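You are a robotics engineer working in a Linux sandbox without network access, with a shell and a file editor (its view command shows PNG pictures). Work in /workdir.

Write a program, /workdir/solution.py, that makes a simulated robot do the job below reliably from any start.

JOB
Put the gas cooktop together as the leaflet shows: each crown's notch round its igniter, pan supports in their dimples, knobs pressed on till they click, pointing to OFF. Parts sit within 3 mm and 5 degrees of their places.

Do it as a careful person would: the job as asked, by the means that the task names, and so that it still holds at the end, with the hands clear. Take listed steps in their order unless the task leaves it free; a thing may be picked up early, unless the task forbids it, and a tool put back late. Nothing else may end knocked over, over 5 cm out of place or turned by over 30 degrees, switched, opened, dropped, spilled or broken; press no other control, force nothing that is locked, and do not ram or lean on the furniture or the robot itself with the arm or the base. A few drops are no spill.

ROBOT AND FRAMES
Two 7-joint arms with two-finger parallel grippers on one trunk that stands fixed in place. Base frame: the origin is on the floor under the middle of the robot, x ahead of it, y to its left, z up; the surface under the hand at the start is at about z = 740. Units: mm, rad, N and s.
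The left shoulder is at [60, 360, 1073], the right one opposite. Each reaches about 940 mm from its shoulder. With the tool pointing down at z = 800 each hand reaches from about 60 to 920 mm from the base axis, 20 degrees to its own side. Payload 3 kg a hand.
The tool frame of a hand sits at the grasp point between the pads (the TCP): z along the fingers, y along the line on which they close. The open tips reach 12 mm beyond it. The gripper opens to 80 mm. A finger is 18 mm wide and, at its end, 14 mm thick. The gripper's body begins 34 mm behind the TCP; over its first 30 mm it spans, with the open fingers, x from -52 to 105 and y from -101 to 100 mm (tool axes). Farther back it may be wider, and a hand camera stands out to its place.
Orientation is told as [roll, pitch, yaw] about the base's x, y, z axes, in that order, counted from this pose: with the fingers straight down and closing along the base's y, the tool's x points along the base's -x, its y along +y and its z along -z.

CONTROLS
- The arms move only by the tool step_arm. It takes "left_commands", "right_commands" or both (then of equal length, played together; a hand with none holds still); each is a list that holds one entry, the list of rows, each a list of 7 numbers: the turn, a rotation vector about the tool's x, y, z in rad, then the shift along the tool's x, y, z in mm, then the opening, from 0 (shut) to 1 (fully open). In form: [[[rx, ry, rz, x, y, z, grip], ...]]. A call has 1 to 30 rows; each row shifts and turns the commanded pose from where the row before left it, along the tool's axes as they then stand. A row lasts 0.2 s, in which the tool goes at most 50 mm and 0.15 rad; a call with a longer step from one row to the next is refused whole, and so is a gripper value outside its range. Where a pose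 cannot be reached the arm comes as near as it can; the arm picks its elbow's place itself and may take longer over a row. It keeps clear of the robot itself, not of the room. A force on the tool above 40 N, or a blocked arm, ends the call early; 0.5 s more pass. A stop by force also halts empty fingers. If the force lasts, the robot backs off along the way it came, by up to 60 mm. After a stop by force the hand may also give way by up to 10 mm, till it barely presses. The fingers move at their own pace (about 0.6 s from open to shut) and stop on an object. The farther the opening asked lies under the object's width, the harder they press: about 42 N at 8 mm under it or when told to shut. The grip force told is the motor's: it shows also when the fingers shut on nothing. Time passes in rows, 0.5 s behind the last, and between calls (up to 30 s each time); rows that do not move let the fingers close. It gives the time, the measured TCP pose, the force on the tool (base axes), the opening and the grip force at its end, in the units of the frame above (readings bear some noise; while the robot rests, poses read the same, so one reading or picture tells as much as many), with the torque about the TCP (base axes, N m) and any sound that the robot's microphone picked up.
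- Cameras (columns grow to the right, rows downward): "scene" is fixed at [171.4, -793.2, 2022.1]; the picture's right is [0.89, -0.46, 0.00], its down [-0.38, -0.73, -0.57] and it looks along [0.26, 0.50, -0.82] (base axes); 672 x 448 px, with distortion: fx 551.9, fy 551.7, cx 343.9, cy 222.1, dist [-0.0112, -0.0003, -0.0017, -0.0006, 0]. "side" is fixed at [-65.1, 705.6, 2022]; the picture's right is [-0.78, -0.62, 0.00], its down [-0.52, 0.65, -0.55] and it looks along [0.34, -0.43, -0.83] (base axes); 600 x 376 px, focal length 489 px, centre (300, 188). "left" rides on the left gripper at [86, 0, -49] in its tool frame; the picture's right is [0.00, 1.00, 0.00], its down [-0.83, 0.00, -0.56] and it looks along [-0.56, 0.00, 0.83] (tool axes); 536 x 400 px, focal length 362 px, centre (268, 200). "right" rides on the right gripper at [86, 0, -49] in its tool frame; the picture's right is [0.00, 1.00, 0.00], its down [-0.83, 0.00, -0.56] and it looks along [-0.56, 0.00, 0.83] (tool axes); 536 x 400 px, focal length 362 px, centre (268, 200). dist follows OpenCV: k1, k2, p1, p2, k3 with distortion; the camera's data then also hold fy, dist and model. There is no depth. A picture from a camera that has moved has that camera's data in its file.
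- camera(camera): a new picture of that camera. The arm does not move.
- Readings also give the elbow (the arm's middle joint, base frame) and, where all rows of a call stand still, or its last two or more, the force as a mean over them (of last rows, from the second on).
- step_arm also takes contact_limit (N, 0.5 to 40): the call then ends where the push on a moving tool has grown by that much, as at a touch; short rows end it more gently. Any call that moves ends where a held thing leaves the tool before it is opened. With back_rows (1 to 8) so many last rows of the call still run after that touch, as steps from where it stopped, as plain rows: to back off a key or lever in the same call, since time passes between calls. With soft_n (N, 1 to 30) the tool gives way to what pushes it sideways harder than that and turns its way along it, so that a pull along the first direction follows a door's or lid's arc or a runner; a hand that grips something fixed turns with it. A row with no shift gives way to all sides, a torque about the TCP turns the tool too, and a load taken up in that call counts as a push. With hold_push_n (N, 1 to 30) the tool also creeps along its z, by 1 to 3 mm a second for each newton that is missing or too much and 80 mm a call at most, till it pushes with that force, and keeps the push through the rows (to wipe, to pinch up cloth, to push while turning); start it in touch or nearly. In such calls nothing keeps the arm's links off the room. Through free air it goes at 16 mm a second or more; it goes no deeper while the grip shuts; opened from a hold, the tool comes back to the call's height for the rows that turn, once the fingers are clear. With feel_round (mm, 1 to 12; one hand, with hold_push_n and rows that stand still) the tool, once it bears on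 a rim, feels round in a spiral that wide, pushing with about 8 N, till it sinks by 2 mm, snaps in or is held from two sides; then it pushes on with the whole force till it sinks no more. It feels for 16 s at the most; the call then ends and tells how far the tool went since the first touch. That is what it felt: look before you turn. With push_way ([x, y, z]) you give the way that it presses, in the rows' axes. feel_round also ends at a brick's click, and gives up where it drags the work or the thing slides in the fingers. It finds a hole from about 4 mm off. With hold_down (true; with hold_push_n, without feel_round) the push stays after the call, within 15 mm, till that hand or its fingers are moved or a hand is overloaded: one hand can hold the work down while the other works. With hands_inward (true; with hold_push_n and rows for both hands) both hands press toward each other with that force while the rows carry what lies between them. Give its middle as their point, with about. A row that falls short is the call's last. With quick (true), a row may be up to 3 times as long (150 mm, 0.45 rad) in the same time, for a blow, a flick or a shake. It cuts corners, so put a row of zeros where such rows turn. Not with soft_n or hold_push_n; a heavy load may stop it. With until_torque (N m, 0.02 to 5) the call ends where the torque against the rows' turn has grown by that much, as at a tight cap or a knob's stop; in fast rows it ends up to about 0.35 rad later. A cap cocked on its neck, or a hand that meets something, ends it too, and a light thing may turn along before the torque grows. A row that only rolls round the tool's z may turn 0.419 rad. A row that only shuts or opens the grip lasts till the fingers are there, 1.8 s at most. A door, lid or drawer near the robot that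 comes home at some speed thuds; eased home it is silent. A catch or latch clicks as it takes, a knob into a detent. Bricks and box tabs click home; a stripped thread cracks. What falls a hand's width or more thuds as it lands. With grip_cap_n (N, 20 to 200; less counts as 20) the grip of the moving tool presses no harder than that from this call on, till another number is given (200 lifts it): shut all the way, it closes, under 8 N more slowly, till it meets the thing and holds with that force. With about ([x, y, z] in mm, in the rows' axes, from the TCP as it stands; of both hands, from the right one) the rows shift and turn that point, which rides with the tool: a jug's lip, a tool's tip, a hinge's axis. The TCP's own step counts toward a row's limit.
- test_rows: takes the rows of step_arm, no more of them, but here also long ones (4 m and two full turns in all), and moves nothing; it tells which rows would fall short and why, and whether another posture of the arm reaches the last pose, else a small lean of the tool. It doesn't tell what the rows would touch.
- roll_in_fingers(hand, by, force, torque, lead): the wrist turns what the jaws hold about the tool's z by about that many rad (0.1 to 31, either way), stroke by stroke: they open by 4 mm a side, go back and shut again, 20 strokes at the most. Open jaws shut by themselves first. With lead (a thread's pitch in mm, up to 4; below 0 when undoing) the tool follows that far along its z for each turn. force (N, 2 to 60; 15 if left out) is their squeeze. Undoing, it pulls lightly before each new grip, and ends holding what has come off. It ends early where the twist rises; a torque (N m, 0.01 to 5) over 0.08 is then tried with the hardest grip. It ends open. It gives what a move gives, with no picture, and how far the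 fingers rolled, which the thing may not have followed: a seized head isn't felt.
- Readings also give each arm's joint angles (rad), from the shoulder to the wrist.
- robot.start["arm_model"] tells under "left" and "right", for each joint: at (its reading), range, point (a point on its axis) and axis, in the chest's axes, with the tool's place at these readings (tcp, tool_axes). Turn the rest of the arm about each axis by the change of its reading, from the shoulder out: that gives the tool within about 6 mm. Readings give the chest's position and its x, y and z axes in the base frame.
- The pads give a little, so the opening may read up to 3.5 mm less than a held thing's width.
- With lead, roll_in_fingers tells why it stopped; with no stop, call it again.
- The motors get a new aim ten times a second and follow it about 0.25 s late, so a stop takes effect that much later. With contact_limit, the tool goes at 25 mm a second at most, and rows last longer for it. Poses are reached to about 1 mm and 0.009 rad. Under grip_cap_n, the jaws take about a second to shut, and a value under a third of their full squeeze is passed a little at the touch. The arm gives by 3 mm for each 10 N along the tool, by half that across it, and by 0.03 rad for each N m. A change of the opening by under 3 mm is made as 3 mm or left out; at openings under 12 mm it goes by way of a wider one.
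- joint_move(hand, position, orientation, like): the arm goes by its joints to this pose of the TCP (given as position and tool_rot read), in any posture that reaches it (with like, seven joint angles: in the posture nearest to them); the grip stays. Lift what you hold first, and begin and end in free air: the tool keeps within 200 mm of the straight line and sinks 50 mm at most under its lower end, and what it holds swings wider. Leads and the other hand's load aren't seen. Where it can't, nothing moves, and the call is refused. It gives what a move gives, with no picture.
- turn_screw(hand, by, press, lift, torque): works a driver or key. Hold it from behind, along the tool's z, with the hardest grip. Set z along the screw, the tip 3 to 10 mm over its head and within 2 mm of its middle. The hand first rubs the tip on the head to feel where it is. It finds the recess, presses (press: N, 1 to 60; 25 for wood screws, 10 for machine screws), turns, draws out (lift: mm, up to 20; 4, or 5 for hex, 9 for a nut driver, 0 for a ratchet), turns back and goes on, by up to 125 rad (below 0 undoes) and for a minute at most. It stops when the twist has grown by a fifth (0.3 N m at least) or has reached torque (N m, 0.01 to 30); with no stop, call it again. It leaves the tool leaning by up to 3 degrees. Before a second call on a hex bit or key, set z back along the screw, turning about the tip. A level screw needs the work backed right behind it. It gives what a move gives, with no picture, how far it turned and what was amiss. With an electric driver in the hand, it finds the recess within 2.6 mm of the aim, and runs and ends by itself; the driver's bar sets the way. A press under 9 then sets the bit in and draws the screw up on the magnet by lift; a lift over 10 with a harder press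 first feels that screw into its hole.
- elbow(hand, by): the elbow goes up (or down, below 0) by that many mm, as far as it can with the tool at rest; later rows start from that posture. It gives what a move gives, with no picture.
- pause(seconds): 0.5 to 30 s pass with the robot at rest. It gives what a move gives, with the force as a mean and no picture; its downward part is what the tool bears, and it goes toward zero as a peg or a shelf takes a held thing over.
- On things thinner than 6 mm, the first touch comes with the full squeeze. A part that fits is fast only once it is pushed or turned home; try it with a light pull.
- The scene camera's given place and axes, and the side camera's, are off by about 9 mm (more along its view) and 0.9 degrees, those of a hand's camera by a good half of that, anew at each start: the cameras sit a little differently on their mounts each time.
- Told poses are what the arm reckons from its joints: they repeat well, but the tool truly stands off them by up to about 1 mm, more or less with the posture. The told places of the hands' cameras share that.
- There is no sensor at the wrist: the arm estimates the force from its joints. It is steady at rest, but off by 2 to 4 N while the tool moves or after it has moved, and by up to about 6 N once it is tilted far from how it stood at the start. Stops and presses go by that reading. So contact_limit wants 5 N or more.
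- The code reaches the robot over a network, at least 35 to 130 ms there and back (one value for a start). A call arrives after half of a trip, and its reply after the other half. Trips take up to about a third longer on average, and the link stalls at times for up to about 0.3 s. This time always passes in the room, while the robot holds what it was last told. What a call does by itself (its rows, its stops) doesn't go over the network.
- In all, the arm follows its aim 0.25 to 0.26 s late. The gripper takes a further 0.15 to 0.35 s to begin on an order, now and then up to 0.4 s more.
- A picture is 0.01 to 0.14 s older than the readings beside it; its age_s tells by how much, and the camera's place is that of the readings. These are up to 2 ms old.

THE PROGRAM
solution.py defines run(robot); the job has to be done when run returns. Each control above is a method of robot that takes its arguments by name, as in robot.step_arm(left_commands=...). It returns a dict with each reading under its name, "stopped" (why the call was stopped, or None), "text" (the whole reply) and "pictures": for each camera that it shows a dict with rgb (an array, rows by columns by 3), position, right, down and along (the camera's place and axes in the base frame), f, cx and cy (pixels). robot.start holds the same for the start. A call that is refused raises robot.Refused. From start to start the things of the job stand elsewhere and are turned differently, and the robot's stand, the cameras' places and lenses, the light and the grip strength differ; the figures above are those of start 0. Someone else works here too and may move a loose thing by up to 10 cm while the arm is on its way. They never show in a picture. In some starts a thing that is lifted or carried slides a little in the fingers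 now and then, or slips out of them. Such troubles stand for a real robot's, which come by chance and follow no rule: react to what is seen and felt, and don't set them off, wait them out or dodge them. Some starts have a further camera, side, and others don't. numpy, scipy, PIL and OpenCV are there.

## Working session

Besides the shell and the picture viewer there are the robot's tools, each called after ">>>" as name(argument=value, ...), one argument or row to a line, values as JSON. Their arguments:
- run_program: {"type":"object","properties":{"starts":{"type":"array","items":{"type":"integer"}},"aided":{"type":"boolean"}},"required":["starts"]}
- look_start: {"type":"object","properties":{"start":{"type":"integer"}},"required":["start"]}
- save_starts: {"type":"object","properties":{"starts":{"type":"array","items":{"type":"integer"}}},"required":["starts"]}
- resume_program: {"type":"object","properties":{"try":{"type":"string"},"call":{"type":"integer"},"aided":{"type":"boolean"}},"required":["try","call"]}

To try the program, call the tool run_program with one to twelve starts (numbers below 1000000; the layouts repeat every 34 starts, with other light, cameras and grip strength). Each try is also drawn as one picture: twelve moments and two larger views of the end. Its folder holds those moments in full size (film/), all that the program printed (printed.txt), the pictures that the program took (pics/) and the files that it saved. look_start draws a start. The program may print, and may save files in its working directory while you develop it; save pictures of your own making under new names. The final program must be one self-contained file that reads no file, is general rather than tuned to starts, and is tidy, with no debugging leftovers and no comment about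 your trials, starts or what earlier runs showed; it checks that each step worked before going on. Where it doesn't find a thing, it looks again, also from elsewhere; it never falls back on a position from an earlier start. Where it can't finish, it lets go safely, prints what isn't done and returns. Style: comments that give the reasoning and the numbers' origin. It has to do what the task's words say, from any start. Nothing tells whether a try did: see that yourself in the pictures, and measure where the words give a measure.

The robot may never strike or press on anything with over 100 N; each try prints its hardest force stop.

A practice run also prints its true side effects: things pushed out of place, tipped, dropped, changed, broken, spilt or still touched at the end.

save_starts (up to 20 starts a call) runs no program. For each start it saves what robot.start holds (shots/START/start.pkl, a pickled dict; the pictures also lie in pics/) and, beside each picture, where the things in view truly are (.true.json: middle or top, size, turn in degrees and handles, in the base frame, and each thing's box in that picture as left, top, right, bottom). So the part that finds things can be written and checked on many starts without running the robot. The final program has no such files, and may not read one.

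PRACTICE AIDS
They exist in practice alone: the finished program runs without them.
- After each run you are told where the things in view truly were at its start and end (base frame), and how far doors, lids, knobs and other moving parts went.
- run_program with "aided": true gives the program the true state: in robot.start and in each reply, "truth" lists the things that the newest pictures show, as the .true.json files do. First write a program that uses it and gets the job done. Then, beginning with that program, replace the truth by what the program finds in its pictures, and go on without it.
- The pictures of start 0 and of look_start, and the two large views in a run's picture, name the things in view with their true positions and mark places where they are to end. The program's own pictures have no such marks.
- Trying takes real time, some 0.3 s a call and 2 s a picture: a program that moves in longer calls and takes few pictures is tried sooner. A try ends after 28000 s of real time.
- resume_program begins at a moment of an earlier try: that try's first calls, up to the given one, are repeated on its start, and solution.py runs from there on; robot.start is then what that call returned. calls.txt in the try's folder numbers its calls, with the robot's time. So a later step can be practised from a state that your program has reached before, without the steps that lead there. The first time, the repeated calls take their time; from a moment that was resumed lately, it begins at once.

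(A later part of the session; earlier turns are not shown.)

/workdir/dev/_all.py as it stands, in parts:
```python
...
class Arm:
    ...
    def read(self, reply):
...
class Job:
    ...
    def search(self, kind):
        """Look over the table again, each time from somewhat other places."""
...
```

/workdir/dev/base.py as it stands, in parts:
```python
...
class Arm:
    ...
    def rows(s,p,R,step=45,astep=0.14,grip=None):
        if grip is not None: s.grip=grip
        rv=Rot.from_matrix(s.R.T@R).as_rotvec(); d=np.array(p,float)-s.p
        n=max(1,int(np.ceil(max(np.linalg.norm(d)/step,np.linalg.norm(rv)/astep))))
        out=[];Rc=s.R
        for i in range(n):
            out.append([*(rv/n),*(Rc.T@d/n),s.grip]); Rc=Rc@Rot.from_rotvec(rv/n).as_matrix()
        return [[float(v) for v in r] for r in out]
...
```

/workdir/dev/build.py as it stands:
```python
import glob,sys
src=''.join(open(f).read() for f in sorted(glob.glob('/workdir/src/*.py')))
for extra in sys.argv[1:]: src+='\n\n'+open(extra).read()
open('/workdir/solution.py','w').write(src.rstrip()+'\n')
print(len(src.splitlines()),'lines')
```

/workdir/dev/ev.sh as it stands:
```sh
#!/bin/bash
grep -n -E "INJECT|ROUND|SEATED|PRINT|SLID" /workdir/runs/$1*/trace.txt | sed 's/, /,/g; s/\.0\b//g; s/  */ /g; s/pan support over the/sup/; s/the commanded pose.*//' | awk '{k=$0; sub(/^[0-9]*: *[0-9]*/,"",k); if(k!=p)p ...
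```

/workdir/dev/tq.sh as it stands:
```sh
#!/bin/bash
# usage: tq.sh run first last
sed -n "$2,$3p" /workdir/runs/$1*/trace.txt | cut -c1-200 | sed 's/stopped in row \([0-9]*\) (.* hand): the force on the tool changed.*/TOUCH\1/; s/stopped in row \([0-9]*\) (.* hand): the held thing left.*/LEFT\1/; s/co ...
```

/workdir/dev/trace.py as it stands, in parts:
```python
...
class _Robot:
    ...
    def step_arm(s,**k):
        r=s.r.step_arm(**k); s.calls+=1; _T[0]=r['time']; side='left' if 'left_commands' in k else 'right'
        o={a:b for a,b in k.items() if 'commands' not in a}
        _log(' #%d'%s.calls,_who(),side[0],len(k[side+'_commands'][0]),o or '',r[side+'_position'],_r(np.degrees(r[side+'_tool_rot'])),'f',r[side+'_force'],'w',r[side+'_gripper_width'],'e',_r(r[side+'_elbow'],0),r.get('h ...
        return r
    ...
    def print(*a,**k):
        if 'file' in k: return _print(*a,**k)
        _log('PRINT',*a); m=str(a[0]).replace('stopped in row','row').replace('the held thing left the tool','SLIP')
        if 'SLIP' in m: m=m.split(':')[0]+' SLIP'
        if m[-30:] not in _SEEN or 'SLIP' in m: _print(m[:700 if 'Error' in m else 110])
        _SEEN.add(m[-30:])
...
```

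```bash
cd /workdir && cat > solution.py <<'E'
import numpy as np, re
def run(robot):
    g=21.1/80
    S={'r':robot.start}
    def step(rows,**k):
        S['r']=r=robot.step_arm(right_commands=[rows],**k); return r
    def short(r):
        s=r['stopped'] or ''
        m=re.search(r'at (\d+) N',s); return m.group(1) if m else ('-' if s else 'x')
    def trial(name,paces):
        for pace in paces:
            out=[]
            for extra in (0,.7,1.4,2.1,2.8,3.5):
                n=int(np.ceil(14/pace))
                r=step([[0,0,0,0,0,pace,g]]*n,contact_limit=8)
                out.append(short(r)); z=r['right_position'][2]
                r=step([[0,0,0,0,0,-(7+extra)/2,g]]*2+[[0,0,0,0,0,0,g]]*2)
                if r['stopped']: out.append('UP'+short(r))
            print(name,pace,*out,'z',z,r['right_position'],r['right_joint angles'])
    from scipy.spatial.transform import Rotation
    def goto(p,yaw=None):
        r=S['r']; R=Rotation.from_euler('xyz',r['right_tool_rot']).as_matrix()@np.diag([-1.,1,-1])
        d=R.T@(np.array(p)-r['right_position']); n=int(np.linalg.norm(d)/30)+1
        step([[0,0,0,*(d/n),g]]*n+[[0,0,0,0,0,0,g]]*2)
        if yaw is not None:
            a=S['r']['right_tool_rot'][2]-yaw
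            step([[0,0,a/10,0,0,0,g]]*10)
    print(robot.start['arm_model']['right']['range'])
    step([[0,0,0,0,0,5,g]]*10)
    goto((322,-245,806)); goto((322,-252,761)); trial('table near',(5,1.5)); goto((322,-252,850))
    goto((400,-250,900),0); goto((406,170,900)); goto((406,170,855)); trial('bar mid',(5,2.5,1.5)); goto((406,170,900))
    goto((350,-100,900));goto((290,-110,900)); goto((290,-110,811)); trial('plate',(5,1.5)); goto((290,-110,860))
E
```

```text
(no output)
```

>>> resume_program(
  try="033_start217",
  call=161,
)

```text
start 217: the program ran to its end; ended at 391 s after 97 calls; force stops 21, the hardest at 150 N; side effects: none; picture: runs/036_start217/film.png
truly, at the start (base frame, mm): large burner crown middle [367.0, 451.0, 751.0], turned 44.0 degrees; large burner cap middle [586.0, 582.0, 746.0], turned -12.0 degrees; pan support middle [428.0, 617.0, 762.0], turned -89.0 degrees; spindle seal middle [716.0, -258.0, 744.0], turned 16.0 degrees; small burner crown middle [686.0, -417.0, 751.0], turned -126.0 degrees; small burner cap middle [546.0, -361.0, 746.0], turned 14.0 degrees; pan support middle [301.0, -273.0, 762.0], turned -113.0 degrees; spindle seal middle [531.0, -250.0, 744.0], turned 64.0 degrees; cooktop knob middle [596.0, -142.0, 753.0], turned 164.0 degrees; cooktop knob middle [496.0, -192.0, 753.0], turned -72.0 degrees; leaflet middle [721.0, 141.0, 873.0], turned -97.0 degrees; burner carton middle [905.0, 570.0, 790.0], turned -81.0 degrees
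truly, at the end (base frame, mm): large burner crown middle [406.0, 260.0, 804.0], turned -90.0 degrees; large burner cap middle [406.0, 260.0, 816.0], turned -53.0 degrees; pan support middle [406.0, 260.0, 812.0], turned -90.0 degrees; spindle seal middle [716.0, -258.0, 744.0], turned 16.0 degrees; small burner crown middle [406.0, 66.0, 804.0], turned -91.0 degrees; small burner cap middle [405.0, 65.0, 816.0], turned 74.0 degrees; pan support middle [291.0, -373.0, 762.0], turned -115.0 degrees; spindle seal middle [531.0, -250.0, 744.0], turned 64.0 degrees; cooktop knob middle [596.0, -142.0, 753.0], turned 164.0 degrees; cooktop knob middle [496.0, -192.0, 753.0], turned -72.0 degrees
[[-2.86234, 2.86234], [-1.72788, 1.72788], [-2.86234, 2.86234], [0.10472, 3.03687], [-2.86234, 2.86234], [-0.57596, 3.12414], [-3.64774, 2.07694]]
table near 5 40 - 54 50 83 64 z 752.6 [320.9, -252.8, 762.7] [-1.445, -0.487, 2.25, 2.836, 1.607, 0.37, -0.333]
table near 1.5 - - 65 45 - - z 752.7 [320.3, -252.5, 762.6] [-1.407, -0.508, 2.222, 2.838, 1.618, 0.394, -0.332]
bar mid 5 - - - - - - z 847.0 [406.5, 169.9, 857.6] [-1.274, -0.878, 2.142, 1.834, 0.902, 0.965, 0.463]
bar mid 2.5 - - - - - - z 847.1 [406.2, 170.2, 857.5] [-1.265, -0.888, 2.131, 1.834, 0.916, 0.972, 0.457]
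bar mid 1.5 - - - - - - z 847.0 [406.8, 170.1, 856.8] [-1.258, -0.899, 2.121, 1.834, 0.93, 0.976, 0.449]
plate 5 113 150 56 105 UP69 - 90 z 802.8 [288.3, -110.1, 812.6] [-0.777, -0.421, 1.881, 2.805, 1.131, 0.445, 0.042]
plate 1.5 82 64 UP59 54 52 40 76 UP40 z 803.0 [287.3, -110.8, 802.6] [-0.86, -0.435, 1.979, 2.791, 1.194, 0.429, -0.005]
```

```bash
cd /workdir; python dev/build.py dev/trace.py; n=$(grep -n "SEATED far knob" runs/033_start227/trace.txt | cut -d: -f1); bash dev/tq.sh 033_start227 $((n-62)) $n | cut -c1-170; echo; n=$(grep -n "SEATED near knob" runs/032_start215/trace.txt | cut -d: -f1); bash dev/tq.sh 032_start215 $((n-32)) $n | cut -c1-170
```

```text
2020 lines
 465 #289 take r 26 [487.1,-378.3,824.3] [0.1,0,69.9] f [-1,-0.5,1] w 37.8 e [199,-298,1362] 
 466 #290 take r 2 [487,-378.3,824.4] [0.1,0,69.9] f [-1,-0.5,1] w 37.8 e [199,-298,1362] 
 466 LOOK v064 watch
 466 fit refit m1.00 n83 d [-0.2,0.1,0] rpy[0,0,0] -> [486.4,-379,739.8] 0
 466 fit refit m0.84 n83 d [-0.4,-0.5,0] rpy[0,0,0] -> [486.2,-379.6,749] 0
 467 #292 close_on r 3 [486.7,-379.5,824.4] [0.1,0,69.9] f [-0.9,0.2,0.9] w 37.8 e [199,-299,1362] 
 471 #293 close_on r 17 {'cl': 8} [486.3,-379.3,753.9] [0.1,0,69.9] f [-0.8,0.2,1.3] w 37.8 e [252,-226,1301] 
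 471 LOOK v065 close_on
 471 fit refit m0.97 n120 d [-0.1,0.7,0] rpy[0,0,0] -> [486.3,-378.3,739.8] 0
 472 #295 close_on r 3 {'cl': 8} [486,-378.3,753.9] [-0.3,-0.3,69.9] f [-0.8,0.2,0.7] w 37.8 e [252,-227,1302] 
 474 #296 clasp r 2 [486,-378.3,753.9] [-0.3,-0.3,69.9] f [-0.8,0.2,0.8] w 20.8 e [252,-227,1302] 
 474 TOOK near seal right c2.5 [486.4,-379,754] [70,0,0] direct
 475 #297 ELBOW r 0 [486.2,-378.6,754] [-0.3,-0.2,69.9] f [-1.5,0,0.4] w 20.8 e [260,-278,1318] by 70 [-2.6,-0.5,2.7,2.5,0.9,0.3,-1.9] 
 478 #299 line_up r 12 [400.5,-227.2,840.6] [-0.2,-0.3,70.3] f [-0.8,0.2,0.4] w 20.8 e [137,-329,1389] 
 478 LOOK v066 line_up
 478 fit check_hold m0.95 n62 d [-0.1,-0.6,0.8] rpy[0.5,-0.2,0] -> [400.5,-227.6,827.3] 0.4
 478 hold [0.5,-0.1,13.3] part [400.5,-227.6,827.3] rpy[0.5,-0.4,0.4] []
 478 fit plate_in m0.79 n184 d [-0.7,-0.3,0.4] rpy[0,0,0] -> [455.5,-84.5,790.4] 0.1
 479 #301 line_up r 3 [400.6,-226.8,834.9] [-0.2,0.4,69.8] f [-1.9,-0.7,0.7] w 20.8 e [136,-309,1386] 
 481 #302 put_home r 16 {'cl': 6} [401,-226.9,825] [-0.1,0.4,69.8] f [-1,-0.6,1] w 20.8 e [139,-283,1381] stopped in row 6 (right hand): the force on the tool chang
 485 #303 put_home r 10 {'hold_push_n': 6,'feel_round': 4} [400.7,-227.4,803.9] [-0.2,0.2,70.1] f [-2.3,0.9,2.4] w 22.3 e [152,-252,1367] stopped in row 10 (right hand): 
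 487 #304 put_home r 10 {'cl': 14} [400.5,-227.5,803.5] [-0.1,0,70.3] f [-1.7,-0.3,2.5] w 22.3 e [153,-252,1367] stopped in row 4 (right hand): the force on the tool chan
 488 #305 let_go r 2 [400.5,-227.4,803.4] [-0.1,0,70.3] f [-1.9,-0.1,2.5] w 38.4 e [153,-252,1367] 
 490 #306 let_go r 6 [400.5,-226.9,857.8] [-0.1,0.2,70.2] f [-0.6,-0.6,0.5] w 38.4 e [134,-380,1390] 
 490 LOOK v067 inspect
 490 fit plate_in m0.77 n200 d [-0.8,-0.7,0.6] rpy[0,0,0] -> [455.5,-84.9,790.6] 0.1
 490 fit seen_home m0.88 n90 d [0,0.1,-1] rpy[0.1,0.1,0] -> [400.8,-228,789.7] 0.1
 490 SEATED near seal []
 496 #309 take r 17 [788.1,-474.6,833.2] [-0.1,0,92.1] f [-0.3,-0.8,2.5] w 38.4 e [366,-289,1161] 
 497 #310 take r 2 [788.1,-474.6,833.3] [-0.1,0,92.1] f [-0.4,-0.7,2.5] w 49.4 e [366,-289,1161] 
 497 LOOK v068 watch
 497 fit refit m0.89 n114 d [0,0.4,0] rpy[0,0,0] -> [788.1,-473.6,740] 2
 497 fit watch m0.92 n142 d [0,0,0] rpy[0,0,0] -> [788.1,-473.6,740] 4
 499 #312 close_on r 4 [788.3,-473.9,833.7] [0,0.1,103.7] f [-0.4,-0.8,0.5] w 49.4 e [366,-291,1164] 
 503 #313 close_on r 17 {'cl': 8} [787.9,-473.1,762.6] [0,0,104.2] f [-2,0.6,1.4] w 49.4 e [376,-291,1118] 
 503 LOOK v069 close_on
 503 fit refit m0.80 n143 d [-0.8,0.1,0] rpy[0,0,0] -> [787.3,-473.5,740] 4
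 504 #315 clasp r 2 [788,-473.1,762.7] [0,0,104.2] f [-2,0.6,1.6] w 33.1 e [376,-291,1118] 
 504 TOOK far knob right c3.5 [788.1,-473.6,763] [104,0,0] direct
 505 #316 ELBOW r 0 [787.5,-473.1,762.6] [0.1,0,104.2] f [-1,0.5,0.4] w 33.1 e [376,-317,1142] by 58 [-2.8,-1.2,2.5,1.3,0.7,1,-2.3] 
 510 #318 line_up r 19 [511.8,-227.6,851.9] [0,-0.1,100.3] f [-1.6,-0.3,0.5] w 32.9 e [134,-152,1314] 
 510 LOOK v070 line_up
 510 fit check_hold m0.83 n94 d [0.3,-0.7,-0.1] rpy[0,0,0] -> [512.2,-228.4,829.1] 0.1
 510 hold [0.9,-0.1,22.8] part [512.2,-228.4,829.1] rpy[0.1,-0.1,0.1] []
 510 fit plate_in m0.82 n111 d [-0.9,-0.3,0.2] rpy[0,0,0] -> [455.4,-84.5,790.2] 0.1
 511 #320 line_up r 3 [510.2,-226.1,845.3] [0,-0.1,100.3] f [-0.9,-0.3,1.2] w 32.9 e [136,-150,1311] 
 511 LOOK v071 line_up
 511 fit check_hold m0.79 n94 d [0,0,0] rpy[0,0,0] -> [510.6,-226.9,822.5] 0.1
 511 hold [0.9,-0.2,22.8] part [510.6,-226.9,822.5] rpy[0.1,-0.1,0.1] []
 511 fit plate_in m0.81 n110 d [-0.8,-0.3,0.3] rpy[0,0,0] -> [455.5,-84.5,790.3] 0.1
 512 #322 line_up r 3 [510.5,-226.9,845.3] [0,-0.1,100.3] f [-1.6,-0.2,1.1] w 32.9 e [137,-150,1311] 
 516 #323 put_home r 16 {'cl': 6} [510,-226.6,815.9] [-0.1,0.3,100.3] f [-1.6,-0.2,0.9] w 32.9 e [151,-139,1295] stopped in row 14 (right hand): the force on the tool cha
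 518 #324 put_home r 18 {'cl': 30} [510.3,-226.3,814.6] [-0.1,0.2,100.3] f [-1,0.1,2] w 32.9 e [152,-139,1295] snap stopped in row 12 (right hand): the force on the tool
 520 #325 let_go r 2 [510.4,-226.7,814.3] [0,0.3,100.3] f [-1.8,0.5,1.1] w 49.9 e [153,-139,1295] 
 522 #326 let_go r 6 [510.4,-227.1,869] [0,0.3,100.3] f [-0.6,0.1,0.5] w 49.9 e [123,-159,1322] 
 522 LOOK v072 inspect
 522 fit plate_in m0.78 n175 d [-0.7,-0.8,0.6] rpy[0,0,0] -> [455.5,-85,790.6] 0.1
 522 fit seen_home m0.94 n158 d [-0.1,0.4,-0.6] rpy[0.1,0.1,-3.1] -> [510.7,-227.4,792.1] -3
 523 #328 inspect r 3 [510.4,-227.2,909] [0,0.3,100.3] f [-1,-0.3,0.2] w 49.9 e [102,-172,1337] 
 523 LOOK v073 inspect
 523 fit plate_in m0.89 n194 d [-0.6,-0.5,0.4] rpy[0,0,0] -> [455.6,-84.6,790.4] 0.1
 523 fit seen_home m0.95 n122 d [-0.2,0.5,-0.9] rpy[0.3,0.1,-2.6] -> [510.7,-227.1,791.5] -2.5
 523 SEATED far knob []

 488 #308 put_down r 11 {'cl': 6} [637.9,-307.2,766.2] [-0.3,40,-55] f [-0.9,-0.5,0.4] w 33.2 e [347,-369,1228] stopped in row 11 (right hand): the force on the tool ch
 490 #309 let_go r 2 [637.9,-307.2,766.1] [-0.3,40,-55] f [-0.8,-0.2,-0.1] w 49.1 e [347,-369,1228] 
 491 #310 let_go r 6 [637.8,-307.4,820.9] [-0.3,39.9,-55] f [-0.8,-2.4,1.3] w 49.1 e [328,-369,1259] 
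 498 #312 take r 28 [635.8,-305.1,833] [-0.1,-0.2,100.3] f [-0.5,0.1,-0.5] w 49.1 e [276,-373,1317] 
 499 #313 take r 2 [635.8,-305.2,833.2] [-0.1,-0.2,100.3] f [-0.7,0,-0.5] w 49.1 e [276,-373,1318] 
 499 LOOK v075 watch
 499 fit refit m0.91 n114 d [-0.5,0.8,0] rpy[0,0,0] -> [636,-304.4,740] 0.2
 499 fit watch m0.92 n140 d [0,0,0] rpy[0,0,0.8] -> [635.9,-304.5,740] -1
 500 #315 close_on r 3 [636.5,-304.9,832.3] [-0.1,-0.2,99.1] f [0.4,0.1,-0.1] w 49.1 e [277,-373,1317] 
 504 #316 close_on r 16 {'cl': 8} [636.6,-304.6,762.9] [0.3,0.1,98.7] f [-0.1,1.1,0] w 49.1 e [313,-372,1279] 
 504 LOOK v076 close_on
 504 fit refit m0.82 n155 d [0.4,0,0] rpy[0,0,0] -> [636.4,-304.5,740] -1
 506 #318 clasp r 2 [636.4,-304.1,762.9] [0.1,0.5,98.7] f [0.9,0.4,0.1] w 33.2 e [313,-370,1279] 
 506 TOOK near knob right c2.7 [635.9,-304.5,763] [99,0,0] direct
 509 #320 line_up r 14 [449,-178.4,851.5] [-0.1,0.2,99.9] f [0,0.5,0.4] w 32.8 e [170,-326,1379] 
 509 LOOK v077 line_up
 509 fit check_hold m0.84 n128 d [0.1,0,-1.9] rpy[0.6,0.1,0] -> [449.2,-178.6,826.7] 0.1
 509 hold [0.1,-0.1,24.8] part [449.2,-178.6,826.7] rpy[1,0.2,0.1] []
 509 fit plate_in m0.77 n117 d [-1,-0.5,0.1] rpy[0,0,0.1] -> [503.9,-35.3,790.1] 0.1
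 510 #322 line_up r 3 [449.4,-178.3,846.8] [0.2,1.3,99.9] f [1.5,-1,-0.8] w 32.8 e [175,-325,1377] 
 510 LOOK v078 line_up
 510 fit check_hold m0.79 n127 d [0,0.1,0] rpy[0.3,0,0] -> [449.5,-178.9,821.9] 0.1
 510 hold [0,-0.1,24.9] part [449.5,-178.9,821.9] rpy[0.1,0.3,0.1] []
 510 fit plate_in m0.78 n108 d [-0.7,-0.3,0] rpy[0,0,0.1] -> [504.3,-35.1,790] 0.1
 512 #324 line_up r 3 [449.6,-177,846.9] [0.2,1.3,99.9] f [1,-1,-0.4] w 32.8 e [176,-325,1376] 
 515 #325 put_home r 16 {'cl': 6} [449.5,-177.2,818.4] [-0.1,1.5,99.5] f [-0.4,-0.4,1.4] w 32.8 e [204,-323,1364] stopped in row 14 (right hand): the force on the tool ch
 518 #326 put_home r 18 {'cl': 30} [449.3,-177.6,816.9] [0,1.4,99.5] f [-0.4,-0.8,0.9] w 32.8 e [205,-324,1363] snap stopped in row 13 (right hand): the force on the tool
 520 #327 let_go r 2 [449.3,-177.6,816.9] [0,1.4,99.5] f [-0.6,-0.2,0] w 49.8 e [205,-324,1363] 
 522 #328 let_go r 6 [449.3,-177,871] [0,1.4,99.5] f [-0.1,0.2,-1.7] w 49.8 e [151,-325,1385] 
 522 LOOK v079 inspect
 522 fit plate_in m0.90 n138 d [-0.6,-0.3,0.1] rpy[0,0,0.1] -> [504.4,-35.1,790.1] 0.1
 522 fit seen_home m0.94 n153 d [-0.1,0.5,-0.9] rpy[0,0.3,-2.4] -> [449.4,-177.7,791.3] -2.3
 522 SEATED near knob []
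```

```bash
cd /workdir && cat > dev/yaws.py <<'E'
import re,glob,sys,numpy as np
fam=sys.argv[1]; rows=[]
for f in sorted(glob.glob('/workdir/runs/0*/trace.txt')):
    if int(f.split('/')[3][:3])<int(sys.argv[2]): continue
    L=open(f).read().split('\n'); w=None; took=None
    for i,l in enumerate(L):
        m=re.search(r'fit watch .*\] (\S+)$',l)
        if m: w=float(m.group(1))
        m=re.search(r'clasp (\w) 2 +\[.*?\] \[(.*?), (.*?), (.*?)\] f',l)
        if m: gy=float(m.group(4)); side=m.group(1)
        if 'TOOK' in l: took=(w,gy,side) if fam in l and 'direct' in l else None; hs=[]
        m=re.search(r'fit check_hold m(\S+) n\d+ d \[.*?\] rpy\[(.*?), (.*?), (.*?)\]',l)
        if m and took: hs.append(float(m.group(4)))
        m=re.search(r'fit seen_home m(\S+) n\d+ d \[.*?\] rpy\[(.*?), (.*?), (.*?)\]',l)
        if m and took:
            rows.append(((took[1]-took[0]+180)%360-180,float(m.group(4)),sum(hs),f.split('/')[3],L[i-1][:5],took[2])); took=None
rows.sort()
print(len(rows))
from collections import defaultdict
D=defaultdict(list)
for r in rows: D[round(r[0]/5)*5].append(r)
for k,v in D.items(): print(k,' '.join('%.1f'%r[1]+('(%.1f)'%r[2] if fam=='crown' else '') for r in v))
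print([ (round(r[0],1),r[1],r[3]) for r in rows if abs(r[1])>1.8])
E
python dev/yaws.py knob 18; python dev/yaws.py crown 23
```

```text
173
-180 0.4 0.3 0.2 -0.0
-170 0.5 -0.5 -0.3 -0.1 -0.0 -0.6 -0.5
-160 -0.4 3.3
-150 0.5
-140 -1.4
-110 -1.1 -0.6
-70 1.2 -0.2
-60 -0.2 0.5
-30 -1.2 -0.8
-10 0.0
10 0.3
20 0.5
70 -0.2 1.4
80 -0.6
90 0.1 1.3 2.0 0.0 1.1 -0.4 0.3 0.7 0.8 1.1 0.3 1.0 1.4
100 -2.4 0.3 -0.5 -0.1 1.7 -0.6 0.2 0.3 0.4 0.7 1.7 -1.1 -0.9 -0.1 -0.1 -0.0 -0.0 0.1 0.2 0.2 0.4 0.7 0.8 1.2 -0.2 -0.1 0.0 0.1 0.2 0.2 0.3 0.4 0.6 1.0 -1.1 -0.6 -0.3 -0.3 -0.2 -0.0 0.0 0.1 0.1 0.4 0.4 0.5 1.1 1.1 1.4 1.7 1.8 -3.1 -0.5 0.5 0.5 1.0 -2.5 -0.5 -0.1 0.1 0.5 1.1
110 0.4 0.4 0.4 0.1 0.3 0.3 1.2 -0.8 -0.3 0.1 0.3 0.5 0.9 0.9 1.7 2.5 2.9 -0.3 0.3 0.5 0.6 1.5 1.8 -0.8 -0.0 0.4 0.5
120 0.0 0.2 -0.4 0.5 1.0 1.2 -6.8 -0.0 -0.0 0.2 0.4 0.7 -0.9 -0.6 -0.4 -0.4 -0.3 0.3 0.5 -0.2 0.2 0.4 1.0 1.0 1.4 0.2 0.5
130 0.3 0.3 0.2
140 -0.1 0.8
150 0.2
160 0.3 0.3 0.1 -0.5
170 0.1 0.8
180 0.4 0.1 -0.3
[(-159.9, 3.3, '031_start145'), (89.8, 2.0, '030_start136'), (99.7, -2.4, '032_start215'), (100.2, -3.1, '033_start227'), (100.3, -2.5, '023_start74'), (110.0, 2.5, '029_start134'), (110.0, 2.9, '025_start96'), (119.9, -6.8, '026_start119')]
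187
-180 -0.3(-0.1) -0.1(0.0) 0.1(-0.1) 0.1(0.0) -0.0(0.0)
-170 -0.3(-0.1) 0.9(-0.6) 0.1(-0.5) 0.2(-0.4) 0.2(0.2) 0.1(-0.2) 1.2(-0.5) -0.4(4.3) 0.1(-0.3) 0.3(0.3) 0.3(0.0) 0.3(-0.6) 0.3(0.1) 0.1(-0.6) 0.8(0.3)
-165 0.3(-0.2)
-160 0.1(-0.3) 0.2(0.0) -0.1(0.1) 0.0(0.2) 0.4(-2.7) -0.4(-0.3) -0.1(0.1) -0.5(0.2) -0.3(0.1) -0.3(0.4) -0.2(-0.1) -0.2(0.1) -0.2(0.2) 0.0(-0.7) -0.5(0.9) -0.4(0.1) 0.0(-0.2) -0.5(0.6) -0.2(0.3)
-150 0.4(-0.1) -0.3(-0.3) -0.1(-0.4) -0.1(-0.2) -0.7(0.3) -0.4(0.5) -0.0(0.1) -0.5(0.1) -0.2(0.2) 0.1(-0.7) -0.1(-0.1) 0.8(-0.3) 0.0(-3.4) -0.1(0.2) -0.2(0.1)
-140 -0.1(0.8) -0.1(0.2) 0.3(-0.4) -0.3(0.1) 0.3(-0.2) 0.3(0.5) 0.8(3.6) -0.5(0.7) -0.3(0.2) -0.1(1.8) 0.4(-0.3) 0.3(-0.5) -0.6(0.4) -0.4(0.2) -0.4(0.3)
-130 -0.6(1.2) -0.5(0.0) -0.2(1.0) 0.3(-0.1) -0.7(2.0) -0.6(1.2) -0.3(0.3) -0.1(0.0) 0.4(-0.4) -0.2(-0.2) -0.2(0.0) -0.2(0.3) 0.4(-0.1) 0.7(-0.4) 1.0(-0.3) -0.5(0.2) -0.5(0.2) -0.0(0.3) -0.2(0.6) -0.6(0.9) -0.2(0.7) -0.3(0.4) 0.2(0.1) -0.6(0.0) -0.3(-0.1)
-125 -0.4(-0.1)
-50 0.6(-0.4) 0.7(-1.0) 0.3(-0.2)
-30 0.2(-0.1)
-10 -0.2(-0.4) -0.0(-0.3)
20 -0.0(0.2) 0.3(0.2)
30 -0.2(0.8)
50 0.6(-0.1)
130 -0.3(-0.2) 0.4(0.1) 0.8(-0.9) 2.1(-2.3) 0.3(-0.2) 0.6(-0.5) 0.6(-0.1) 1.2(-0.7) -0.1(-0.6) 0.1(-0.5) 0.3(-0.4) 0.3(-0.3) 0.7(-0.9) 0.7(-0.4) 0.3(0.0) 0.5(-0.2) 0.6(-0.2) 0.9(-0.7) 1.0(-1.0) 0.4(-2.7) 0.7(-0.4) 1.1(0.0) 1.3(-0.4) 1.6(-1.3) 1.0(-0.7) 2.8(-3.3) 0.5(-0.1)
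140 0.4(-5.1) 0.6(-0.6) 0.4(-0.4) -0.4(0.7) 0.4(-0.3) 0.2(-0.1)
150 -0.4(-0.5) 0.2(-0.1) -0.1(0.4) 0.1(-0.3) 1.5(-1.2) -1.2(-0.1) -0.2(-0.2) 0.1(-0.2) 0.3(-0.3) 0.5(-0.5) 0.2(-0.2) 0.1(0.0) 0.3(2.6) -0.1(-0.2) -0.4(0.5)
160 1.0(1.2) 0.8(0.1) 0.1(-0.2) 0.5(-0.2) -0.0(-0.1) 0.1(-0.2) 0.6(-0.5) 0.7(-0.3) -0.0(-0.3) 0.2(0.0) 1.0(-1.0)
170 -0.2(0.3) -0.1(0.4) -0.4(0.4) 0.2(0.3) 0.4(0.1) -0.3(0.3) -0.2(0.1) -0.1(-0.4) -0.0(0.3) -0.0(-0.2) 0.3(0.2) -0.1(0.3) 0.1(-0.4) 0.2(-0.2) 0.5(-0.1) -0.4(0.2) -0.3(0.2) 0.1(-0.1)
180 0.2(-0.2) -0.7(-0.2) 0.3(0.0) 0.4(-0.1)
[(129.7, 2.1, '023_start90'), (130.2, 2.8, '023_start71')]
```

```bash
cd /workdir && n=$(grep -n "SEATED large crown" runs/033_start227/trace.txt | cut -d: -f1); bash dev/tq.sh 033_start227 $((n-26)) $n | cut -c1-170; echo;  n=$(grep -n "SEATED large cap" runs/033_start227/trace.txt | cut -d: -f1); bash dev/tq.sh 033_start227 $((n-14)) $n | cut -c1-170; bash dev/ev.sh 033_start227
```

```text
 80 LOOK v018 watch
 80 fit refit m0.88 n313 d [-0.4,1.4,0] rpy[0,0,0] -> [618.8,272,740] 174
 80 fit watch m0.85 n351 d [0,0,0] rpy[0,0,-0.7] -> [618.8,272,740] 175.3
 82 #62 close_on l 3 [618.5,272.7,830.3] [-0.3,0.2,25.2] f [0.5,-0.6,1.7] w 80 e [263,308,1323] 
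 86 #63 close_on l 16 {'cl': 8} [619,272,760.8] [0.1,-0.2,25.3] f [0.1,0.5,1.6] w 80 e [301,298,1285] 
 86 LOOK v019 close_on
 86 fit refit m0.70 n288 d [0.3,0,0] rpy[0,0,0] -> [619.1,272,740] 175.3
 88 #65 clasp l 2 [618.8,272,760.7] [0.1,-0.2,25.6] f [0.5,1.2,1.7] w 69 e [301,298,1285] 
 88 TOOK large crown left c5.4 [618.8,272,760.5] [25.3,0,0] direct
 91 #67 line_up l 14 [455.2,110.6,838.7] [-0.1,-0.4,30.3] f [0.7,0.1,1.1] w 68.7 e [181,274,1364] 
 91 LOOK v020 line_up
 91 fit check_hold m0.79 n322 d [-0.7,0.5,-0.1] rpy[0.2,-0.3,-3.4] -> [454.9,111.3,817.9] 176.7
 91 hold [0.1,0.8,20.8] part [454.9,111.3,817.9] rpy[-0.3,0.6,176.7] []
 91 fit plate_in m1.00 n130 d [-0.2,-0.3,0.2] rpy[0,0,0] -> [456,-84.5,790.2] 0.1
 92 #69 line_up l 3 [456.5,110.2,833.6] [0,0.2,33.5] f [-0.4,0.3,0.1] w 68.7 e [186,271,1361] 
 92 LOOK v021 line_up
 92 fit check_hold m0.79 n322 d [0,0,0] rpy[0,0,0] -> [456,110.8,812.8] 179.8
 92 hold [0.1,0.8,20.8] part [456,110.8,812.8] rpy[0,0.1,179.8] []
 92 fit plate_in m1.00 n128 d [-0.5,-0.3,0] rpy[0,0,0] -> [455.7,-84.5,790] 0.1
 93 #71 line_up l 3 [456.3,109.9,834.3] [0,0.2,34] f [0.3,0.9,0.7] w 68.7 e [185,271,1361] 
 96 #72 put_home l 12 {'cl': 6} [456.4,110,814.1] [0,0.2,34] f [-0.3,0.3,1.8] w 68.7 e [198,261,1352] TOUCH11
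 97 #73 let_go l 2 [456.4,109.9,814.1] [0,0.2,34] f [-0.4,0,1.7] w 79.6 e [198,261,1352] 
 99 #74 let_go l 6 [456.1,110.1,868.9] [0,0.2,34] f [-0.6,2.4,0.1] w 79.6 e [163,289,1375] 
 99 LOOK v022 inspect
 99 fit plate_in m0.99 n170 d [-0.4,-0.5,0] rpy[0,0,0] -> [455.9,-84.7,790] 0.1
 99 fit seen_home m0.81 n377 d [0.1,-0.3,0.5] rpy[-0.4,0,0] -> [455.7,110,793.5] -179.9
 99 SEATED large crown []

 152 #108 line_up l 18 [455.9,111.3,845.4] [-0.1,0.1,-29.7] f [-1.1,2.5,0.5] w 70 e [196,306,1365] 
 152 LOOK v030 line_up
 152 fit check_hold m0.53 n113 d [0,0.4,-1.1] rpy[-0.3,-0.5,0] -> [456.1,111.6,829.1] -39.7
 152 fit check_hold m0.63 n153 d [2.1,-0.6,-2.5] rpy[1.2,2,0] -> [458.1,110.6,823.7] -39.7
 152 hold [0,0.3,16.3] part [456.1,111.6,829.1] rpy[0,-0.3,-39.7] []
 152 fit plate_in m0.99 n138 d [-0.4,0.2,0.1] rpy[0,0,0] -> [455.8,-84,790.1] 0.1
 153 #110 line_up l 3 [456.1,111.2,840.5] [-0.1,0.1,-30.2] f [-0.2,1,1.8] w 70 e [200,305,1363] 
 155 #111 put_home l 9 {'cl': 6} [455.6,110.5,832] [0.2,0.6,-30.2] f [-0.5,2,1.3] w 70 e [207,303,1359] TOUCH6
 172 #112 put_home l 10 {'hold_push_n': 6,'feel_round': 4} [455,111,829.6] [0.6,0.3,-28.3] f [-3.5,-1,4.3] w 70 e [208,301,1358] 
 174 #113 let_go l 2 [454.7,111.2,829.7] [0.5,0.4,-28.2] f [-2.5,0.1,-1] w 80 e [207,301,1358] 
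 175 #114 let_go l 6 [454.5,110.8,881.8] [0.5,0.4,-28.2] f [0,1.1,-0.2] w 80 e [164,310,1379] 
 175 LOOK v031 inspect
 175 fit plate_in m0.97 n188 d [-0.1,0.3,-0.2] rpy[0,0,0] -> [456.1,-83.9,789.8] 0.1
 175 fit seen_home m0.71 n192 d [-0.8,0.6,-0.3] rpy[0,-0.2,0] -> [454.9,111.6,809.5] -39.9
 175 SEATED large cap []
81: 99 SEATED large crown []
111: 130 SEATED small crown []
138: 175 SEATED large cap []
151: 193 PRINT small cap: the right arm was stopped: stopped in row 4 (right hand): the held thing left the tool; 
159: 201 ROUND small cap [699,-444,843] [([700.5,-441.2,747.5],0,1)] []
189: 228 SEATED small cap []
213: 254 SEATED sup large burner []
250: 296 SEATED sup small burner []
263: 314 PRINT far seal: the right arm was stopped: stopped in row 8 (right hand): the held thing left the tool; 
271: 322 ROUND spindle seal [696,-357,841] [([665.2,-288.9,744.5],0,1),([707.1,-366.9,744.5],180,0.97)] []
325: 424 SEATED far seal []
371: 490 SEATED near seal []
406: 523 SEATED far knob []
450: 586 SEATED near knob []
472: 609 PRINT The cooktop is put together.
```

```bash
cd /workdir && n=$(grep -n "SEATED pan support over the large" runs/033_start219/trace.txt | cut -d: -f1); bash dev/tq.sh 033_start219 $((n-18)) $((n+32)) | cut -c1-170; echo; tail -22 runs/033_start219/trace.txt | cut -c1-150
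```

```text
 198 #141 close_on l 3 [315.8,520.6,857] [0.1,-0.1,96.3] f [0.8,1.1,1.1] w 21 e [76,353,1399] 
 202 #142 close_on l 17 {'cl': 8} [315.8,521,786.2] [-0.3,0,96] f [0.3,-0.3,1.5] w 21 e [160,433,1375] 
 202 LOOK v037 close_on
 202 fit refit m0.86 n497 d [-0.1,0.1,0] rpy[0,0,-0.1] -> [311.2,560,740] 6
 204 #144 clasp l 2 [315.7,521,786.1] [-0.2,0.1,96.1] f [-0.4,-0.6,1.6] w 4.8 e [160,433,1375] 
 204 TOOK pan support over the large burner left c5.5 [315.4,521.2,786.5] [96.1,0,0] direct
 209 #146 line_up l 24 [364.2,260.8,857.6] [-0.2,0,0] f [0.2,0,-2.6] w 4.8 e [55,274,1388] 
 209 LOOK v038 line_up
 209 fit check_hold m0.61 n401 d [0.1,0.3,-0.1] rpy[0,0,0.1] -> [403.6,261,811.5] -90
 209 hold [-39.4,0.3,46.2] part [403.6,261,811.5] rpy[0.1,-0.2,-90] []
 209 fit plate_in m1.00 n137 d [-0.5,0,-0.1] rpy[0,0,0] -> [404.4,65.7,789.9] -0.1
 210 #148 line_up l 3 [365.6,261,851] [0.2,-0.1,-0.1] f [-0.1,-0.3,-2.4] w 4.8 e [68,278,1389] 
 213 #149 put_home l 10 {'cl': 6} [363.9,259.8,836.2] [0.2,-0.2,0] f [1.1,-0.1,-2.5] w 4.8 e [96,292,1390] TOUCH9
 214 #150 let_go l 2 [364.1,259.8,836.2] [0.2,-0.2,0] f [0.7,-0.2,0.5] w 20.8 e [96,292,1390] 
 216 #151 let_go l 6 [364.5,258.9,890.7] [0.2,-0.2,0] f [-0.5,0.1,0.5] w 20.8 e [3,260,1379] 
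 216 LOOK v039 inspect
 216 fit plate_in m0.99 n136 d [-0.1,0,-0.1] rpy[0,0,0] -> [404.8,65.8,789.9] 0
 216 fit seen_home m0.73 n985 d [-1.6,-0.6,0] rpy[0,-0.2,0.1] -> [403.1,260.1,789.9] -89.9
 216 SEATED pan support over the large burner []
 217 #153 ELBOW l 0 [364.5,259.3,890.6] [0.2,-0.2,0] f [-0.3,0.2,0.9] w 20.8 e [17,297,1390] by 56 [-0.2,-0.4,0.7,3,0.5,0.5,0] 
 220 #155 take l 11 [340,626.3,1060] [0.1,0,-0.1] f [1,0,0.4] w 20.8 e [4,311,1391] 
 224 #157 take r 13 [349.8,-267.9,856.4] [0.2,0,-11.8] f [-0.2,0.5,0.3] w 68.7 e [86,-404,1396] 
 225 #158 take r 2 [349.8,-267.9,856.4] [0.2,0,-11.8] f [-0.2,0.4,0.3] w 20.6 e [86,-404,1396] 
 225 LOOK v040 watch
 225 fit refit m0.95 n781 d [-1.4,-0.4,0] rpy[0,0,0] -> [310.5,-259.6,740] 78.3
 229 #161 take r 13 [340.3,-598.3,1061.4] [-0.1,0.2,0.1] f [-1.5,1.6,0.7] w 20.6 e [-124,-487,1312] 
 234 #163 take l 25 [303.9,-298.7,859.6] [0,0,-101.5] f [-0.3,-0.4,0] w 20.8 e [253,145,1225] 
 235 #164 take l 2 [303.9,-298.7,859.7] [0,0,-101.5] f [-0.4,-0.4,0] w 20.8 e [253,145,1225] 
 235 LOOK v041 watch
 235 fit refit m0.96 n746 d [1.3,0.9,0] rpy[0,0,-0.1] -> [311.8,-258.7,740] 78.2
 237 #166 close_on l 3 [303.9,-297.2,859.8] [0,0,-102] f [0.1,-0.1,0.5] w 20.8 e [254,146,1226] 
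 241 #167 close_on l 17 {'cl': 8} [303.2,-296.9,786.2] [0,0,-102] f [-0.1,0.8,0.4] w 20.8 e [262,130,1186] 
 241 LOOK v042 close_on
 241 fit refit m0.66 n481 d [-0.3,-0.1,0] rpy[0,0,0] -> [311.5,-258.8,740] 78.2
 242 #169 clasp l 2 [303.2,-296.9,786.2] [0,0,-101.9] f [0,0.8,0.5] w 4.8 e [262,130,1186] 
 242 TOOK pan support over the small burner left c6.3 [303.8,-296.9,786.5] [-101.8,0,0] direct
 244 #170 ELBOW l 0 [303.3,-297,786.1] [-0.1,-0.4,-101.9] f [0.2,1.8,0.5] w 4.8 e [199,101,1216] by 54 [1,0.9,0.2,1.5,-0.3,0.8,-0.4] 
 244 test_rows left hand would fall short: row 2 (row 2: the arm would meet the other arm; short by 27 mm and 0 rad; another posture of the arm reaches the last pose)
 249 #173 line_up l 21 [443.8,65.4,858] [0.4,-0.1,-0.2] f [-0.3,0.3,-2.8] w 4.8 e [171,268,1366] 
 249 LOOK v043 line_up
 249 fit check_hold m0.88 n420 d [-0.8,0.3,0.9] rpy[0,0.4,-0.1] -> [404.1,66.2,812.7] 179.8
 249 hold [39.7,0.3,45.3] part [404.1,66.2,812.7] rpy[-0.4,-0.3,179.8] []
 249 fit plate_in m1.00 n87 d [-0.3,0.1,0.2] rpy[0,0,0] -> [404.6,65.8,790.2] 0
 250 #175 line_up l 3 [443.7,65.7,850.9] [-0.3,-0.2,0.3] f [-0.4,-0.3,-2.7] w 4.8 e [175,265,1364] 
 253 #176 put_home l 10 {'cl': 6} [444.7,65.5,835.8] [0.1,-0.2,-0.2] f [-0.6,-0.6,-2.1] w 4.8 e [184,257,1357] TOUCH9
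 254 #177 let_go l 2 [444.8,65.5,835.8] [0.1,-0.2,-0.3] f [-0.7,-0.7,1] w 20.8 e [184,257,1357] 
 256 #178 let_go l 6 [444.2,65.7,890.4] [0.1,-0.2,-0.3] f [0.4,-0.4,0.4] w 20.8 e [153,285,1377] 
 256 LOOK v044 inspect
 256 fit plate_in m0.97 n108 d [-0.4,0.2,-0.2] rpy[0,0,0] -> [404.5,65.9,789.8] 0
 256 fit seen_home m0.90 n751 d [0.8,0.3,-0.2] rpy[0,-0.1,-0.3] -> [405.3,66.2,789.6] 179.7
 256 SEATED pan support over the small burner []

  376 SEATED near knob []
  380  #258 look_at r 17  [339.6, -601.0, 1058.4] [0.3, -0.1, 0.0] f [-0.3, 1.3, -0.5] w 49.8 e [-32.0, -327.0, 1385.0]  
  382  #259 ELBOW l 0 [339.6, 625.1, 1059.1] [0.0, -0.1, 0.0] f [0.5, 0.2, 1.1] w 20.8 e [-29.0, 347.0, 1387.0] by 74 [-0.4, -0.5, -0.3, 2.6, -0.2, 1.
  384  #261 look_at l 11  [402.0, 262.0, 897.5] [0.1, 0.0, -16.0] f [-0.6, 0.1, 1.6] w 20.8 e [64.0, 342.0, 1399.0]  
  384  LOOK v063 look_at
  384     fit plate_in m0.98 n172 d [-0.2, -0.2, 0.2] rpy[0.0, -0.0, -0.0] -> [404.7, 65.5, 790.2] -0.0
  384     fit seen_home m0.70 n148 d [-0.0, 0.8, -0.2] rpy[0.2, -0.1, -0.0] -> [404.7, 261.3, 810.0] -40.0
  386  #264 look_at l 3  [400.6, 261.2, 908.9] [0.0, 0.0, -16.0] f [-0.2, 0.0, 0.0] w 20.8 e [50.0, 343.0, 1399.0]  
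  386  LOOK v064 look_at
  386     fit plate_in m0.97 n184 d [-0.5, 0.0, 0.1] rpy[-0.0, 0.0, -0.0] -> [404.4, 65.8, 790.1] -0.0
  386     fit seen_home m0.77 n801 d [-1.2, -0.9, -0.5] rpy[-0.1, -0.1, 0.1] -> [403.4, 259.9, 789.6] -90.0
  388  #267 look_at l 7  [403.7, 66.9, 897.0] [0.1, -0.1, -40.7] f [0.7, 0.3, 0.6] w 20.8 e [132.0, 304.0, 1387.0]  
  388  LOOK v065 look_at
  388     fit plate_in m0.93 n138 d [0.6, 0.1, -0.1] rpy[-0.0, -0.0, -0.0] -> [405.5, 65.8, 789.9] -0.0
  388     fit seen_home m0.86 n119 d [0.3, -0.1, -0.2] rpy[0.1, 0.3, 0.0] -> [405.8, 65.8, 809.7] 60.0
  389  #270 look_at l 3  [402.4, 67.3, 908.9] [-0.4, 0.0, -40.2] f [-0.2, 0.3, 0.7] w 20.8 e [121.0, 307.0, 1389.0]  
  389  LOOK v066 look_at
  389     fit plate_in m0.93 n136 d [0.2, 0.0, 0.0] rpy[-0.0, -0.0, -0.0] -> [405.1, 65.8, 790.0] -0.0
  389     fit seen_home m0.81 n901 d [0.9, -0.0, -0.3] rpy[-0.1, -0.2, -0.3] -> [406.0, 65.8, 789.7] 179.7
  391  #273 withdraw r 3  [341.0, -600.0, 1059.9] [-0.1, 0.3, 0.0] f [-0.7, 1.0, -0.7] w 49.8 e [-31.0, -326.0, 1385.0]  
  394  #275 withdraw l 15  [341.8, 625.5, 1061.3] [0.1, 0.1, -0.1] f [-0.5, 0.4, 1.1] w 20.8 e [-28.0, 348.0, 1387.0]  
  394 PRINT The cooktop is put together.
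```

```bash
cd /workdir && cat > dev/homes.py <<'E'
import re,glob,sys,numpy as np
from collections import defaultdict
D=defaultdict(list); F=defaultdict(list)
for f in sorted(glob.glob('/workdir/runs/0*/trace.txt')):
    if int(f.split('/')[3][:3])<int(sys.argv[1]): continue
    L=open(f).read().split('\n'); fam=None; first=False
    for i,l in enumerate(L):
        if 'TOOK' in l: fam=next(k for k in('crown','cap','support','seal','knob') if k in l); first=True
        if 'feel_round' in l:
            z0=float(re.search(r'\[\S+, \S+, (\S+)\]',L[i-1]).group(1)); z1=float(re.search(r'\[\S+, \S+, (\S+)\]',l).group(1))
            F[fam].append((f.split('/')[3][:3]+f.split('/')[3][9:],round(z0-z1,1),int(l[:5])-int(L[i-1][:5])))
        m=re.search(r'fit seen_home m(\S+) n\d+ d \[(.*?)\] rpy\[(.*?)\]',l)
        if m and first:
            first=False; d=np.array(eval(m.group(2))); D[fam].append((np.hypot(*d[:2]),abs(d[2]),float(m.group(1))))
for k,v in D.items():
    v=np.array(v); print(k,len(v),'xy',np.percentile(v[:,0],[50,90,97,100]).round(1),'z',np.percentile(v[:,1],[50,90,97,100]).round(1),'m',np.percentile(v[:,2],[0,3,10,50]).round(2), 'xy>1.8:',(v[:,0]>1.8).sum())
for k,v in F.items(): print(k,len(v),v if k!='seal' else [x for x in v if x[1]<15])
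E
python dev/homes.py 23; n=$(grep -n "doesn't sit right" runs/033_start226/trace.txt | cut -d: -f1); bash dev/tq.sh 033_start226 $((n-36)) $((n+1)) | cut -c1-170
```

```text
crown 187 xy [0.4 0.7 0.9 1.1] z [0.1 0.3 0.5 0.6] m [0.61 0.65 0.72 0.81] xy>1.8: 0
cap 185 xy [0.6 1.2 1.4 1.8] z [0.1 0.3 0.4 0.6] m [0.7  0.73 0.75 0.82] xy>1.8: 0
support 196 xy [0.7 1.4 1.7 5.1] z [0.4 0.6 3.7 4.5] m [0.55 0.68 0.77 0.94] xy>1.8: 5
seal 178 xy [0.6 1.2 1.5 2. ] z [0.8 1.5 1.8 2. ] m [0.8  0.84 0.86 0.89] xy>1.8: 2
knob 173 xy [0.3 0.7 0.9 1.1] z [0.4 1.  1.3 1.4] m [0.76 0.9  0.92 0.94] xy>1.8: 0
seal 97 [('026125', 4.6, 7), ('032205', 6.5, 5), ('032206', 3.9, 7), ('033226', 14.9, 7)]
crown 5 [('02369', 6.6, 5), ('02388', 5.9, 5), ('025100', 6.5, 3), ('026117', 8.0, 18), ('033218', 6.5, 3)]
knob 15 [('02374', 9.0, 7), ('02389', 9.0, 5), ('02398', 9.1, 6), ('02599', 9.1, 12), ('026118', 8.7, 6), ('026119', 8.9, 5), ('026119', 4.2, 6), ('027120', 9.4, 5), ('027124', 8.8, 5), ('027124', 8.9, 5), ('032204', 9.4, 6), ('032212', 2.9, 5), ('033217', 9.0, 12), ('033218', 8.9, 6), ('033226', 5.5, 8)]
support 6 [('030141', 1.8, 16), ('031137', 1.7, 17), ('031137', 0.4, 11), ('031137', 0.3, 17), ('031137', 1.0, 17), ('031141', 6.3, 17)]
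cap 1 [('033227', 2.4, 17)]bash: 262
320
356: arithmetic syntax error in expression (error token is "320
356")
```

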